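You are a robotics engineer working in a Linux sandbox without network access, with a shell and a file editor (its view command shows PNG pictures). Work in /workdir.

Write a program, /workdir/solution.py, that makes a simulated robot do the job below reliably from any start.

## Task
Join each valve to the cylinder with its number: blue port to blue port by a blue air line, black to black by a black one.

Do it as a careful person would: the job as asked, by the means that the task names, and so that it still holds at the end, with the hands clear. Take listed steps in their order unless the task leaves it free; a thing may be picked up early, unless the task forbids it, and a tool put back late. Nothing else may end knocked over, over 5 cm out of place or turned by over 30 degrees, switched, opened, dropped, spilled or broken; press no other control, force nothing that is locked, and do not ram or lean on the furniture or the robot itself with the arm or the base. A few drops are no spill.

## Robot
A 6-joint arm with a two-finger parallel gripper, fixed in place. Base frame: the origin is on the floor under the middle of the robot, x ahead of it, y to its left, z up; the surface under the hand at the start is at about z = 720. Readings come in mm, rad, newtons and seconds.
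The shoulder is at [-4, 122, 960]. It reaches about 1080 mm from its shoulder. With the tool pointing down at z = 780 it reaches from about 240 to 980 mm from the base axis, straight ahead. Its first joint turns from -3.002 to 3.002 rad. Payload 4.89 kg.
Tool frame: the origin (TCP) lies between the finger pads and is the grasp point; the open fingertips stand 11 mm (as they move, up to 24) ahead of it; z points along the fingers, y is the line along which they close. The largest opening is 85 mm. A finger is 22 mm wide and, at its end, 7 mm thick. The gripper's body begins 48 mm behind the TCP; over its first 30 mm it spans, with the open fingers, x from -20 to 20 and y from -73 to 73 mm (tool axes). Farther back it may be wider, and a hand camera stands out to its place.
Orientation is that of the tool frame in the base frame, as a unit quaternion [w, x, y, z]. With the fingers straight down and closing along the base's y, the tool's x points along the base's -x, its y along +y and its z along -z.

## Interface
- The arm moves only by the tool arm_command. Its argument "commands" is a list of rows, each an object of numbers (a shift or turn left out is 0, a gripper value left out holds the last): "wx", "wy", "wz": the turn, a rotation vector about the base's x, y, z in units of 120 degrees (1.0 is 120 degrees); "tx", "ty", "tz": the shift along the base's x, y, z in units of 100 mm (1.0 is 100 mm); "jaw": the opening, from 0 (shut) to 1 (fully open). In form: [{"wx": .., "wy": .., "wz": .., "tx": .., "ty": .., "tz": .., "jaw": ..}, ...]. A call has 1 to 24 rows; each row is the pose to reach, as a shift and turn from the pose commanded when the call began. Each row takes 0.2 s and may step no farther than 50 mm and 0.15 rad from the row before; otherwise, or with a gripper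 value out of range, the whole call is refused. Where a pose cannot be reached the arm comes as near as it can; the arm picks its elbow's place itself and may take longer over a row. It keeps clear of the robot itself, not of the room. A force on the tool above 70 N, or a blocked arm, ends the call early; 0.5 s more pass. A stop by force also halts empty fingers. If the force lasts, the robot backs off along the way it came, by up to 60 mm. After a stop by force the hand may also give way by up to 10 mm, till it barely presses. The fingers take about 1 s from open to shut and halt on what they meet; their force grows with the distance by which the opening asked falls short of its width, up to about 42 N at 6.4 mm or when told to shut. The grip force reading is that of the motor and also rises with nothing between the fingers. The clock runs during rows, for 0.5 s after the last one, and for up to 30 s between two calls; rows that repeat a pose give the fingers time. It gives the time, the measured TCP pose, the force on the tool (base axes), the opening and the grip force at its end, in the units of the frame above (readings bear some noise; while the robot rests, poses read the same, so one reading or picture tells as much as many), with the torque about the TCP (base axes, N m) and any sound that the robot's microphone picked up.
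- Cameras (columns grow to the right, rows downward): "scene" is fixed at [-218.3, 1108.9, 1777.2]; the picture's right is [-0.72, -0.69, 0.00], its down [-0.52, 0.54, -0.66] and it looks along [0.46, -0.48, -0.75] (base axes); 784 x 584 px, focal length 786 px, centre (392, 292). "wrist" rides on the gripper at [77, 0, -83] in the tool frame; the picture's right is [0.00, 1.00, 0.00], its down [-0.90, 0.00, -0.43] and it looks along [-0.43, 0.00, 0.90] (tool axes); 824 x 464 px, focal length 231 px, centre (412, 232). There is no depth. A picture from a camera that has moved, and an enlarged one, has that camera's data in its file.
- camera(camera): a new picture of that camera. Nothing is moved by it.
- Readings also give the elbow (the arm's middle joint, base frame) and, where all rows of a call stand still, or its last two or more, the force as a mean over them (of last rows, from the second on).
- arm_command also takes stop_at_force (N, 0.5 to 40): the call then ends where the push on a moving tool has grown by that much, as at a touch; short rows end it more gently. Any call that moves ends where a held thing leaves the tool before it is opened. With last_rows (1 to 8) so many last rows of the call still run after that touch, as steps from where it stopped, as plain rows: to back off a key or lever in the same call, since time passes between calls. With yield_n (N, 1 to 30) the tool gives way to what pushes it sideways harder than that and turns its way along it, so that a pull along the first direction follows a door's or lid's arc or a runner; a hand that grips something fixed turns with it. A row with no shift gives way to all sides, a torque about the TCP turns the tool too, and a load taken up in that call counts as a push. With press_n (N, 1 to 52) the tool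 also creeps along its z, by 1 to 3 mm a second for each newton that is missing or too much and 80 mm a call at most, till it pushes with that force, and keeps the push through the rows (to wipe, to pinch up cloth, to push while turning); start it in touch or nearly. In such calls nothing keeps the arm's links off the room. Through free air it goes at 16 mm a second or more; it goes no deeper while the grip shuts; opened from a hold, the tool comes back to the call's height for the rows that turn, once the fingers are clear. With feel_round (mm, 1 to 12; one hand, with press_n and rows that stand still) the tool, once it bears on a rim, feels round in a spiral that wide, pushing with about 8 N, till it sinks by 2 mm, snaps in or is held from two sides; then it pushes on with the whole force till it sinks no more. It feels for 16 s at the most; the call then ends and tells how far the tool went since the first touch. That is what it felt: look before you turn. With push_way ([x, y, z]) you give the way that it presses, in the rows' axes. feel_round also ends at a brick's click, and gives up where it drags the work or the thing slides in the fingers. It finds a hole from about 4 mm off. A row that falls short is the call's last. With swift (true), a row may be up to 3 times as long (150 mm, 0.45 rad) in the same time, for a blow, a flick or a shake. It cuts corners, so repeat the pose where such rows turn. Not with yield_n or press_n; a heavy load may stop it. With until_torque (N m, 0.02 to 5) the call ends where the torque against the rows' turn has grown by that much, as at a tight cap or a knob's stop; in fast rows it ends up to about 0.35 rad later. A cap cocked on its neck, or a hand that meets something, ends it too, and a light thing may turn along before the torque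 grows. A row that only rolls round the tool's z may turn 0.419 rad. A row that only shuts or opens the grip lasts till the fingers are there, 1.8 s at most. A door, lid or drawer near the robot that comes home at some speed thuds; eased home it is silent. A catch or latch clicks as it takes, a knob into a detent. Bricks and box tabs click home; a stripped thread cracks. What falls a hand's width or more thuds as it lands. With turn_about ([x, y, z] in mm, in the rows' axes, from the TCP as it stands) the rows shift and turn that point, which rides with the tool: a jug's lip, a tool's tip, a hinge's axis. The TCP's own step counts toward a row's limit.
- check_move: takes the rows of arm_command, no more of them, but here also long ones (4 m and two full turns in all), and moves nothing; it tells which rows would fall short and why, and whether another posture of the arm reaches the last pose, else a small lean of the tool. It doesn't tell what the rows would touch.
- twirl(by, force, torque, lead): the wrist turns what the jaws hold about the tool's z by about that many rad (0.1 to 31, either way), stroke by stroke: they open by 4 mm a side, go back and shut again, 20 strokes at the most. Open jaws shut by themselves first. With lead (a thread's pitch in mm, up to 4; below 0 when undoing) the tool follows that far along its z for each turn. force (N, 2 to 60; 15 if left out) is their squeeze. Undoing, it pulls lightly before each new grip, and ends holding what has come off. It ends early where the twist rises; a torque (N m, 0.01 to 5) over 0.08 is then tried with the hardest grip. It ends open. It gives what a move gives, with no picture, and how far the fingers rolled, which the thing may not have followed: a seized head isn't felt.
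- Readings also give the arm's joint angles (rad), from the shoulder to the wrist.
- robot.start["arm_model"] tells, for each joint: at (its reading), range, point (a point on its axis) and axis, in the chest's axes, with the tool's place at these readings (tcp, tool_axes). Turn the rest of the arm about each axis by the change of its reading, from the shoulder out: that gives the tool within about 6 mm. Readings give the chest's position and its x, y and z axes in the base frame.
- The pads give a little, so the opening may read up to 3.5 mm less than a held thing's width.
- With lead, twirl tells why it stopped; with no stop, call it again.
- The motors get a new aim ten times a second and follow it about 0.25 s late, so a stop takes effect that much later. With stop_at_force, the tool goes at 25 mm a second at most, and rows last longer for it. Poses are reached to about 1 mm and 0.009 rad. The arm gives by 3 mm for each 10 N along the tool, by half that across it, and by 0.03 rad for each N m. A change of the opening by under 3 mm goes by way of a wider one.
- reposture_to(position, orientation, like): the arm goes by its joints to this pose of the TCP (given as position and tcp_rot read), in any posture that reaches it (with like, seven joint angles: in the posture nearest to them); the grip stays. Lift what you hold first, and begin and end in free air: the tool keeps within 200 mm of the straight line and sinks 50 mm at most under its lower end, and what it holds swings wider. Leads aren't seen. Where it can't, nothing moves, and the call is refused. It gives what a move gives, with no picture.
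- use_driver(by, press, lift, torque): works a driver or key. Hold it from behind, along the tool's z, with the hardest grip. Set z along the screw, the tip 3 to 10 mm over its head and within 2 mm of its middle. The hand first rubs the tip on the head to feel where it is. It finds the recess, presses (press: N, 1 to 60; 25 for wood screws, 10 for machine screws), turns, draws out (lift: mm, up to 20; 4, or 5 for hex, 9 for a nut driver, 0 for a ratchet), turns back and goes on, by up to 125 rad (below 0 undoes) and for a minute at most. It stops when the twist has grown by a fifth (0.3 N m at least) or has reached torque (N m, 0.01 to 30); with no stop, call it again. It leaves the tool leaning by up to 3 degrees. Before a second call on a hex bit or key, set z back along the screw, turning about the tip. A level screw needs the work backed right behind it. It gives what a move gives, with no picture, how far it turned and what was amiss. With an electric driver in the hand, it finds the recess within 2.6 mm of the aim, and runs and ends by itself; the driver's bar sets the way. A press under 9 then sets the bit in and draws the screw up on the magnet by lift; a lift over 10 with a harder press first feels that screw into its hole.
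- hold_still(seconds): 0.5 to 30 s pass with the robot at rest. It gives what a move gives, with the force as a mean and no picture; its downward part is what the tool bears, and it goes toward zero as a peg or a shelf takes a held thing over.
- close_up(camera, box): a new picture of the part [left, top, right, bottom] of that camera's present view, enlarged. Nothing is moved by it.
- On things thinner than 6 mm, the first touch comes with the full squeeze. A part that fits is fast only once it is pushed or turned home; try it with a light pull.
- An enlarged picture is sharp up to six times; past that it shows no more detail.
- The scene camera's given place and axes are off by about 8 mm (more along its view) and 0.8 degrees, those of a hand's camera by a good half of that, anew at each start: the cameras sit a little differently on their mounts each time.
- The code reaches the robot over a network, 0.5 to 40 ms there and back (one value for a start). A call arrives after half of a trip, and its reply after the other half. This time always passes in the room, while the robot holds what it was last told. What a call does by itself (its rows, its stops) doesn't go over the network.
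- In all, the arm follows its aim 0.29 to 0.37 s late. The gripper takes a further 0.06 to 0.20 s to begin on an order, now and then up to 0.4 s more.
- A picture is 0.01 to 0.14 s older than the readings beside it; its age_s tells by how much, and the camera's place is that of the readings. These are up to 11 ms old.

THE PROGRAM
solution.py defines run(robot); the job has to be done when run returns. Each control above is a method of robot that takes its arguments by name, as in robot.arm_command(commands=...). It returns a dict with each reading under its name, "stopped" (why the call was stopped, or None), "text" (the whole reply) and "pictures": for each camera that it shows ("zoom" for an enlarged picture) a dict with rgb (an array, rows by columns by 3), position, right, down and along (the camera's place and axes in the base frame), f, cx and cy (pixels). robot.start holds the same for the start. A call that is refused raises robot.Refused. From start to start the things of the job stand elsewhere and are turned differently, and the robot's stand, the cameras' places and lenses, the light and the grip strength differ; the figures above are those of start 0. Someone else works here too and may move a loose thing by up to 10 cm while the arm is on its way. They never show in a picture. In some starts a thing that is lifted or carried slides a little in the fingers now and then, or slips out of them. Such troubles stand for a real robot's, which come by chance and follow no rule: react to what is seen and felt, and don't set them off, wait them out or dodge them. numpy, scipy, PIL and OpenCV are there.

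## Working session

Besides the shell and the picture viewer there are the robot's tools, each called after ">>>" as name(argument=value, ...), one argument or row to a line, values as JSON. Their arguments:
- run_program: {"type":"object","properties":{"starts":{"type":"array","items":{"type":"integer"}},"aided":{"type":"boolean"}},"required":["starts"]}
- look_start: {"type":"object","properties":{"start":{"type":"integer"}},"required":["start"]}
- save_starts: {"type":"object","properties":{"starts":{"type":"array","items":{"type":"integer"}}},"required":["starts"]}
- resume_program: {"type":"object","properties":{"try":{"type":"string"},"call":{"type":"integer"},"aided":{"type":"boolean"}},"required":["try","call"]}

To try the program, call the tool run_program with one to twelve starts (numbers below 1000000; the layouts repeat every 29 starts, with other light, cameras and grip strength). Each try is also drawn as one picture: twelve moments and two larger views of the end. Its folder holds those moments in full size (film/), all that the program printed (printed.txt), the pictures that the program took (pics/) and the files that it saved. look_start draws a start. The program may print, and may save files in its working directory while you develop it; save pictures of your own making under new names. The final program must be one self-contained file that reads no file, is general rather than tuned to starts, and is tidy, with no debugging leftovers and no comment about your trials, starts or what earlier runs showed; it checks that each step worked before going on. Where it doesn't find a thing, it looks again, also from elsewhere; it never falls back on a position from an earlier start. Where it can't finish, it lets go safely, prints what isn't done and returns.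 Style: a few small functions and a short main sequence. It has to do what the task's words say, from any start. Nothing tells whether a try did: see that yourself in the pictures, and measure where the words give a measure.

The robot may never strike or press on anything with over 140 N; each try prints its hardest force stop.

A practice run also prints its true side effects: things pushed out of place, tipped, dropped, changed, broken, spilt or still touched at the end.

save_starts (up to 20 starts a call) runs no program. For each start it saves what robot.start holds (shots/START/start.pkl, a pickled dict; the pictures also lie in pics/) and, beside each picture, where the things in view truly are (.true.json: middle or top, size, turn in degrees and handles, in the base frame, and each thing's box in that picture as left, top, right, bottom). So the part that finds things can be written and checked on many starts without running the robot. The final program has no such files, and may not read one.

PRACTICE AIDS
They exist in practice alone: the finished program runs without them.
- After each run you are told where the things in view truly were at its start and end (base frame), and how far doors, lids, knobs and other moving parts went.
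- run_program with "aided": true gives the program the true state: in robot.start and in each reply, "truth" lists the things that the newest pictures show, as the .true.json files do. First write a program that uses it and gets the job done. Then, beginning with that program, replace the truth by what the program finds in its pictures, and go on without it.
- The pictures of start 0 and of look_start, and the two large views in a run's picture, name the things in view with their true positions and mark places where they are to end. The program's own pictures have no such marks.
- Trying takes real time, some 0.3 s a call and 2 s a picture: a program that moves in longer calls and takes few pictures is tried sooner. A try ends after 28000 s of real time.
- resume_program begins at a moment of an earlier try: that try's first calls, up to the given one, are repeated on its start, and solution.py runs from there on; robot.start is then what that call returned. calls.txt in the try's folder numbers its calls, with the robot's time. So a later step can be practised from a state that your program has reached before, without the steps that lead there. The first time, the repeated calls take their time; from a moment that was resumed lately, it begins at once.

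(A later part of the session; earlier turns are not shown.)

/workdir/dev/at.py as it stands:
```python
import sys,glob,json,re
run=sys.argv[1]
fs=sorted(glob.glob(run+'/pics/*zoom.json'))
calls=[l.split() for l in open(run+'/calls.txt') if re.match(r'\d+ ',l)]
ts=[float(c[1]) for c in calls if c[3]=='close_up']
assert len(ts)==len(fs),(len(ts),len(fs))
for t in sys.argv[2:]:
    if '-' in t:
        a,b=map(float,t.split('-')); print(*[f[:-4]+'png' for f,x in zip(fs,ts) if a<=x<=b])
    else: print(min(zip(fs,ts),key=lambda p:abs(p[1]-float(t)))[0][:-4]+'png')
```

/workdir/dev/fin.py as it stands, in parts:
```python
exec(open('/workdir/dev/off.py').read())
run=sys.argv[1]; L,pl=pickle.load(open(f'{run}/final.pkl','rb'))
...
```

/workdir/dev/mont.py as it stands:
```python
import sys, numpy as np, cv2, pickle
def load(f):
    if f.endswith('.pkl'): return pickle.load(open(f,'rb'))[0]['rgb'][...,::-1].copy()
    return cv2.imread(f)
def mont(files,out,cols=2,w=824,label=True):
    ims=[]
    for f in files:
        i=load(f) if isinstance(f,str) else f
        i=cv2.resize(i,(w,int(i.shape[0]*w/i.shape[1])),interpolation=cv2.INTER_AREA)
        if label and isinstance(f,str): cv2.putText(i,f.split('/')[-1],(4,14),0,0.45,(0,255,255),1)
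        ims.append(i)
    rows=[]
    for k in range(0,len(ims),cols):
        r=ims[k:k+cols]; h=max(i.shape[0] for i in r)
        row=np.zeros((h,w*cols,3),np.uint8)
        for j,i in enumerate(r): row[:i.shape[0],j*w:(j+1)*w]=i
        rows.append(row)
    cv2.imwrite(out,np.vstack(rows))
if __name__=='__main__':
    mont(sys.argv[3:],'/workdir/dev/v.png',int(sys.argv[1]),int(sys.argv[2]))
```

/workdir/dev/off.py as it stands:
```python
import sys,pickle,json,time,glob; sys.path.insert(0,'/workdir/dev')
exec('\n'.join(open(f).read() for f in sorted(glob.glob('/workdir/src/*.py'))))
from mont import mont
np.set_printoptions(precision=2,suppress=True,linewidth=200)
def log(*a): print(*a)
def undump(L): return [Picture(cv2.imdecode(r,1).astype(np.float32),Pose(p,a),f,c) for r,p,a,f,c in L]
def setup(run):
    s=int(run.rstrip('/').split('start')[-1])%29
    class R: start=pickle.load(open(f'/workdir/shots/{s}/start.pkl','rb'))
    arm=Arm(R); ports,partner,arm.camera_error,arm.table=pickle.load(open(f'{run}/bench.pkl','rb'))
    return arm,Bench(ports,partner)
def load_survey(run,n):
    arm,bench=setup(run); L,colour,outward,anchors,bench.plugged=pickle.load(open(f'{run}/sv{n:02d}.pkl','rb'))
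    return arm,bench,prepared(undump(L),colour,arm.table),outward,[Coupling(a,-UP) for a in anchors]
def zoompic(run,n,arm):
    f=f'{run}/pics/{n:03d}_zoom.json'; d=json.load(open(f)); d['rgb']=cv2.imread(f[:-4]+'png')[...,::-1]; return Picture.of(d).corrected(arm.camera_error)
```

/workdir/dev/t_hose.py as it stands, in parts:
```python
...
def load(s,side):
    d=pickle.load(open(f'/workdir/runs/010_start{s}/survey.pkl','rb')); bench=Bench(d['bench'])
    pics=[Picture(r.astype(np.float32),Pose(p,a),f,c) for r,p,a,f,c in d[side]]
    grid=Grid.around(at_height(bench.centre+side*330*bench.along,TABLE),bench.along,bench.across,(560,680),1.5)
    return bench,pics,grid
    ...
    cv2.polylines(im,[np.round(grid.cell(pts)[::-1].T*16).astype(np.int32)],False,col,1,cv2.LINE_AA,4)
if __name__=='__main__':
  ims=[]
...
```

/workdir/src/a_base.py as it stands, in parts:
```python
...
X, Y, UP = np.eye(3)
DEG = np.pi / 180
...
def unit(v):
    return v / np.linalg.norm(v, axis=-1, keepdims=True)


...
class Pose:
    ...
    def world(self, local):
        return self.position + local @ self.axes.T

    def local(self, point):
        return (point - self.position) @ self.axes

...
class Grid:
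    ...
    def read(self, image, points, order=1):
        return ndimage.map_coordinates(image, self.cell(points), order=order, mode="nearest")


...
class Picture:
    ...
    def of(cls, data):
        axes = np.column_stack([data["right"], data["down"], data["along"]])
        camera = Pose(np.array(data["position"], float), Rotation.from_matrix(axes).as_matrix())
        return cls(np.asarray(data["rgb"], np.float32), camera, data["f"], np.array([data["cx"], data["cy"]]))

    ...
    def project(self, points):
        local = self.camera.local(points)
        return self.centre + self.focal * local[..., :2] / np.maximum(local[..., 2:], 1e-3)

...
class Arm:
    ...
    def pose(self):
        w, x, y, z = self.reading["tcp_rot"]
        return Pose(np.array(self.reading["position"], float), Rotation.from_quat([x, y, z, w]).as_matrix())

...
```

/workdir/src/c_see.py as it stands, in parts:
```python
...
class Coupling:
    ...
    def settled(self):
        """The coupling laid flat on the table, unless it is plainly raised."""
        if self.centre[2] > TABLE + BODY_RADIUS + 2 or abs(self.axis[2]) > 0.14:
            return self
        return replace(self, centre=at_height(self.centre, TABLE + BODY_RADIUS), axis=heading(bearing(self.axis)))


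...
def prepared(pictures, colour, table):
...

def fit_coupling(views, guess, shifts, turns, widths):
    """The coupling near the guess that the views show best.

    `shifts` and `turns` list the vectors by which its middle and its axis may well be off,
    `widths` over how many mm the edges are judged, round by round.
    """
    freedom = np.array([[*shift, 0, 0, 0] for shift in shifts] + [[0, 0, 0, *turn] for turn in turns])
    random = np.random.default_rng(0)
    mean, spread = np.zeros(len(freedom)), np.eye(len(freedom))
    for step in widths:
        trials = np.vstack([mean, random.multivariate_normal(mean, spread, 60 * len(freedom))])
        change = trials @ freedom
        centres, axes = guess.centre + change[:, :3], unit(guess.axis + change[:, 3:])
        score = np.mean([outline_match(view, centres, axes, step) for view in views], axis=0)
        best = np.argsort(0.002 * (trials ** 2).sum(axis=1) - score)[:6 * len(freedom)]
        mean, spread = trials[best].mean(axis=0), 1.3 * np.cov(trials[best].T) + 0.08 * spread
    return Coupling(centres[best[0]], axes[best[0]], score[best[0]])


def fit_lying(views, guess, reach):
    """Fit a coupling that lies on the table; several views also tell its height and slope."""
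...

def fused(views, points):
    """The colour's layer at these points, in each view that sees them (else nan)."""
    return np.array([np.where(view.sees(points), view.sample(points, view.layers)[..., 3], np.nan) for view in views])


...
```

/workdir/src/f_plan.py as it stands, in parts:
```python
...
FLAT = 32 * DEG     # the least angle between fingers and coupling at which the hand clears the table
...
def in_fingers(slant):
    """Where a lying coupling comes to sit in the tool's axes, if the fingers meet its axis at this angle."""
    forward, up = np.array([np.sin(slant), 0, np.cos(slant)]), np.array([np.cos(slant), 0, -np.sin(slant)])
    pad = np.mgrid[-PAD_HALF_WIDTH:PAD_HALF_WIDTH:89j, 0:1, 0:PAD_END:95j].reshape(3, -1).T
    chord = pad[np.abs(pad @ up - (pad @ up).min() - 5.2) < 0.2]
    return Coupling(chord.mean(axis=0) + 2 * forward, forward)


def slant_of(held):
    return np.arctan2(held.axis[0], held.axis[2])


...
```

View /workdir/dev/v.png

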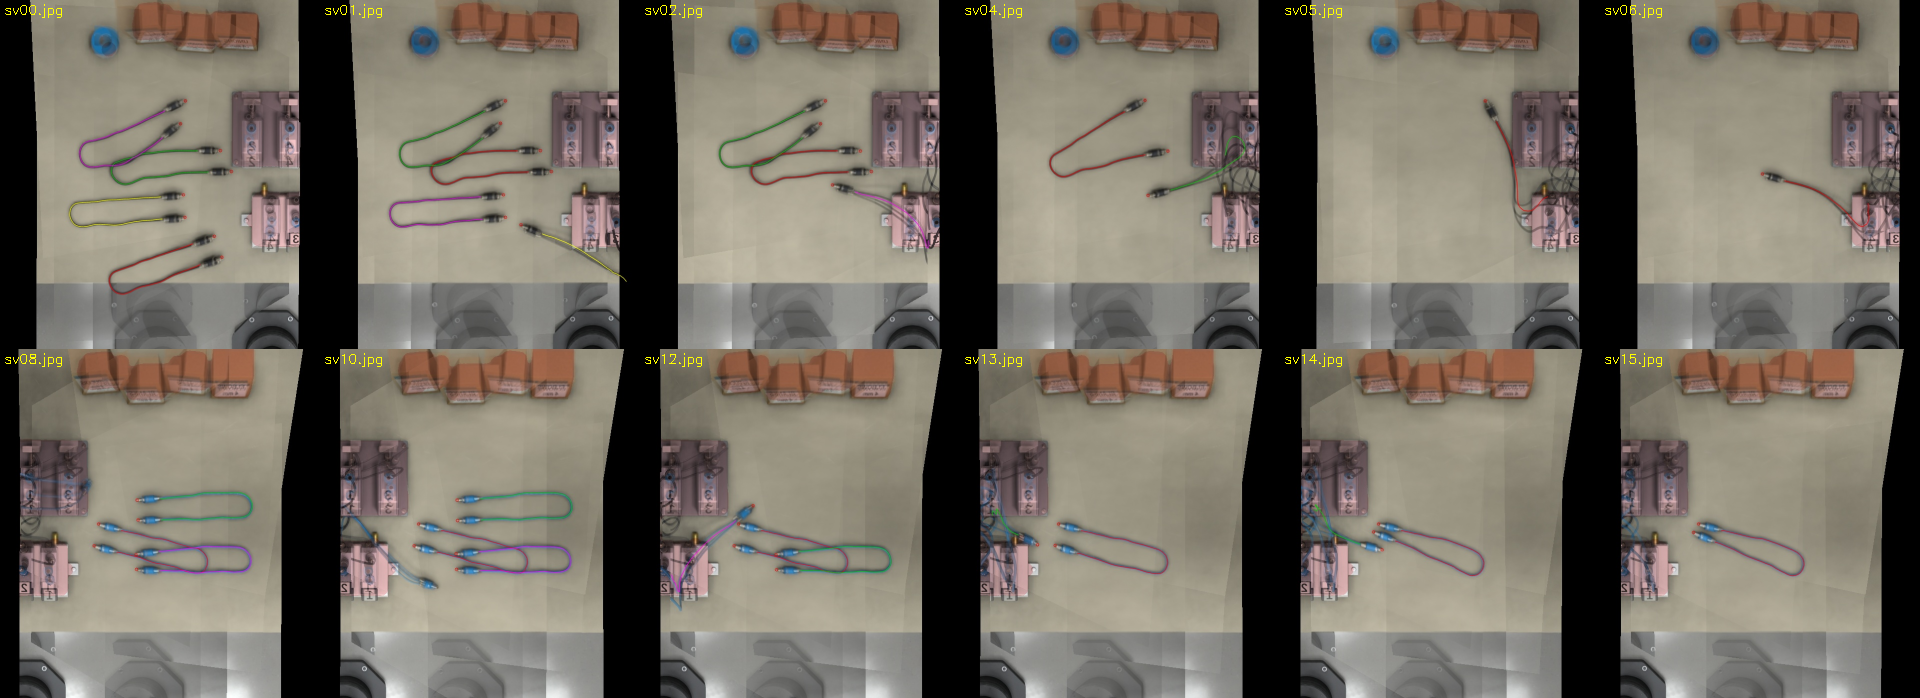

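```bash
cd /workdir && cp -r src dev/src_013 && python3 - <<'E'
import re
def sub(f,a,b):
    s=open(f).read(); assert s.count(a)==1,(f,a,s.count(a)); open(f,'w').write(s.replace(a,b))
sub('src/c_see.py','''def fit_coupling(views, guess, shifts, turns, widths):
    """The coupling near the guess that the views show best.

    `shifts` and `turns` list the vectors by which its middle and its axis may well be off,
    `widths` over how many mm the edges are judged, round by round.
    """
    freedom = np.array([[*shift, 0, 0, 0] for shift in shifts] + [[0, 0, 0, *turn] for turn in turns])
    random = np.random.default_rng(0)
    mean, spread = np.zeros(len(freedom)), np.eye(len(freedom))
    for step in widths:
        trials = np.vstack([mean, random.multivariate_normal(mean, spread, 60 * len(freedom))])
''','''def fit_coupling(views, guess, shifts, turns, widths, tries=60):
    """The coupling near the guess that the views show best.

    `shifts` and `turns` list the vectors by which its middle and its axis may well be off,
    `widths` over how many mm the edges are judged, round by round.
    """
    freedom = np.array([[*shift, 0, 0, 0] for shift in shifts] + [[0, 0, 0, *turn] for turn in turns])
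    random = np.random.default_rng(0)
    mean, spread = np.zeros(len(freedom)), np.eye(len(freedom))
    for step in widths:
        trials = np.vstack([mean, random.multivariate_normal(mean, spread, tries * len(freedom))])
''')
sub('src/c_see.py','''def fused(views, points):''','''def refit(fit, views, guess, normal):
    """The better fit: near the guess, or after a wide search in the plane with this normal."""
    square = np.cross(normal, guess.axis)
    rough = fit_coupling(views, guess, [6 * guess.axis, 4 * square], [0.4 * square], [1.4], tries=2500)
    return max(fit(guess), fit(rough), key=lambda coupling: coupling.clarity)


def fused(views, points):''')
E
cat > dev/t2.py <<'E'
exec(open('/workdir/dev/off.py').read())
import subprocess
def at(run,t): return int(subprocess.check_output(['python3','/workdir/dev/at.py',run,str(t)]).split(b'/')[-1][:3])
def draw(p,c,col,im):
    side=unit(np.cross(c.axis,p.camera.position-c.centre))
    prof=[(-22,3.2),(-12,4.5),(-12,7),(12,7),(12,3),(24,3)]
    P=np.array([c.at(a)+r*side for a,r in prof]+[c.at(a)-r*side for a,r in prof[::-1]])
    cv2.polylines(im,[np.round(p.project(P)*16).astype(np.int32)],True,col,1,cv2.LINE_AA,4)
if __name__=='__main__':
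  ims=[]
  for run,t,kind in [(17,129,'c'),(21,128,'c'),(0,541,'c'),(10,492,'c'),(17,154,'h'),(21,151,'h'),(10,540,'h'),(0,254,'h'),(10,407,'h'),(10,414,'h'),(10,672,'h'),(0,71,'h')]:
    run=f'/workdir/runs/013_start{run}'; arm,bench=setup(run); n=at(run,t); p=zoompic(run,n,arm)
    f=f'{run}/pics/{n:03d}_zoom.json'; d=json.load(open(f)); d['rgb']=p.rgb; raw=Picture.of(d).camera
    axes=raw.axes@arm.mount.axes.T; pose=Pose(raw.position-axes@arm.mount.position,axes)
    h=in_fingers(FLAT); g=Coupling(pose.world(h.centre),pose.axes@h.axis); V=prepared([p],'black',arm.table); t0=time.time()
    if kind=='c':
        g=replace(g,centre=g.centre-UP).settled(); fit=lambda g: fit_lying(V,g,2.0); nrm=UP
    else:
        nrm=pose.axes[:,1]
        def fit(g):
            sq=np.cross(g.axis,nrm); return fit_coupling(V,g,[3*g.axis,2*sq,.5*nrm],[.12*sq,.02*nrm],np.geomspace(1.2,.3,10))
    a=fit(g); b=refit(fit,V,g,nrm)
    print(run[-8:],t,kind,f'{time.time()-t0:.1f}s',*[(round(float(c.clarity),2),pose.local(c.centre)-h.centre,round(slant_of(Coupling(0,c.axis@pose.axes))/DEG,1)) for c in (a,b)])
    im=np.ascontiguousarray(np.clip(p.rgb*1.4,0,255).astype(np.uint8)[...,::-1]); draw(p,a,(0,0,255),im); draw(p,b,(0,255,0),im); ims.append(im[:,200:624])
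  mont(ims,'/workdir/dev/v.png',6,318)
E
python3 dev/t2.py
```

```text
_start17 129 c 0.2s (0.54, array([2.23, 4.25, 5.95]), np.float64(32.0)) (0.57, array([2.4 , 3.89, 6.23]), np.float64(32.0))
_start21 128 c 0.2s (0.47, array([2.69, 0.17, 5.41]), np.float64(32.3)) (0.47, array([2.69, 0.17, 5.41]), np.float64(32.3))
3_start0 541 c 0.2s (0.29, array([-0.3 , -0.25,  1.47]), np.float64(32.0)) (0.69, array([ 5.28, -3.93, 10.41]), np.float64(32.0))
_start10 492 c 0.2s (0.32, array([0.44, 2.1 , 0.93]), np.float64(32.0)) (0.6, array([ 6.27, -3.12, 10.27]), np.float64(32.0))
_start17 154 h 0.2s (0.61, array([3.94, 0.83, 8.41]), np.float64(32.2)) (0.61, array([3.94, 0.83, 8.41]), np.float64(32.2))
_start21 151 h 0.2s (0.63, array([6.89, 0.06, 0.73]), np.float64(48.3)) (0.72, array([ 9.25,  0.11, -2.72]), np.float64(54.2))
_start10 540 h 0.2s (0.32, array([0.5 , 1.66, 2.68]), np.float64(35.3)) (0.67, array([ 8.97, -0.61,  6.46]), np.float64(22.6))
3_start0 254 h 0.2s (0.51, array([-0.  , -0.66,  3.44]), np.float64(39.9)) (0.51, array([-0.27, -0.74,  3.88]), np.float64(39.9))
_start10 407 h 0.2s (0.5, array([ 1.16, -0.49, -3.82]), np.float64(33.5)) (0.5, array([ 1.16, -0.49, -3.82]), np.float64(33.5))
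_start10 414 h 0.2s (0.55, array([ 1.48, -0.45, -4.7 ]), np.float64(28.3)) (0.55, array([ 1.71, -0.43, -4.97]), np.float64(28.3))
_start10 672 h 0.2s (0.53, array([ 0.31, -0.39, -1.27]), np.float64(41.0)) (0.53, array([ 0.31, -0.39, -1.27]), np.float64(41.0))
3_start0 71 h 0.2s (0.59, array([-0.11, -0.67,  2.67]), np.float64(31.6)) (0.59, array([-0.11, -0.67,  2.67]), np.float64(31.6))
```

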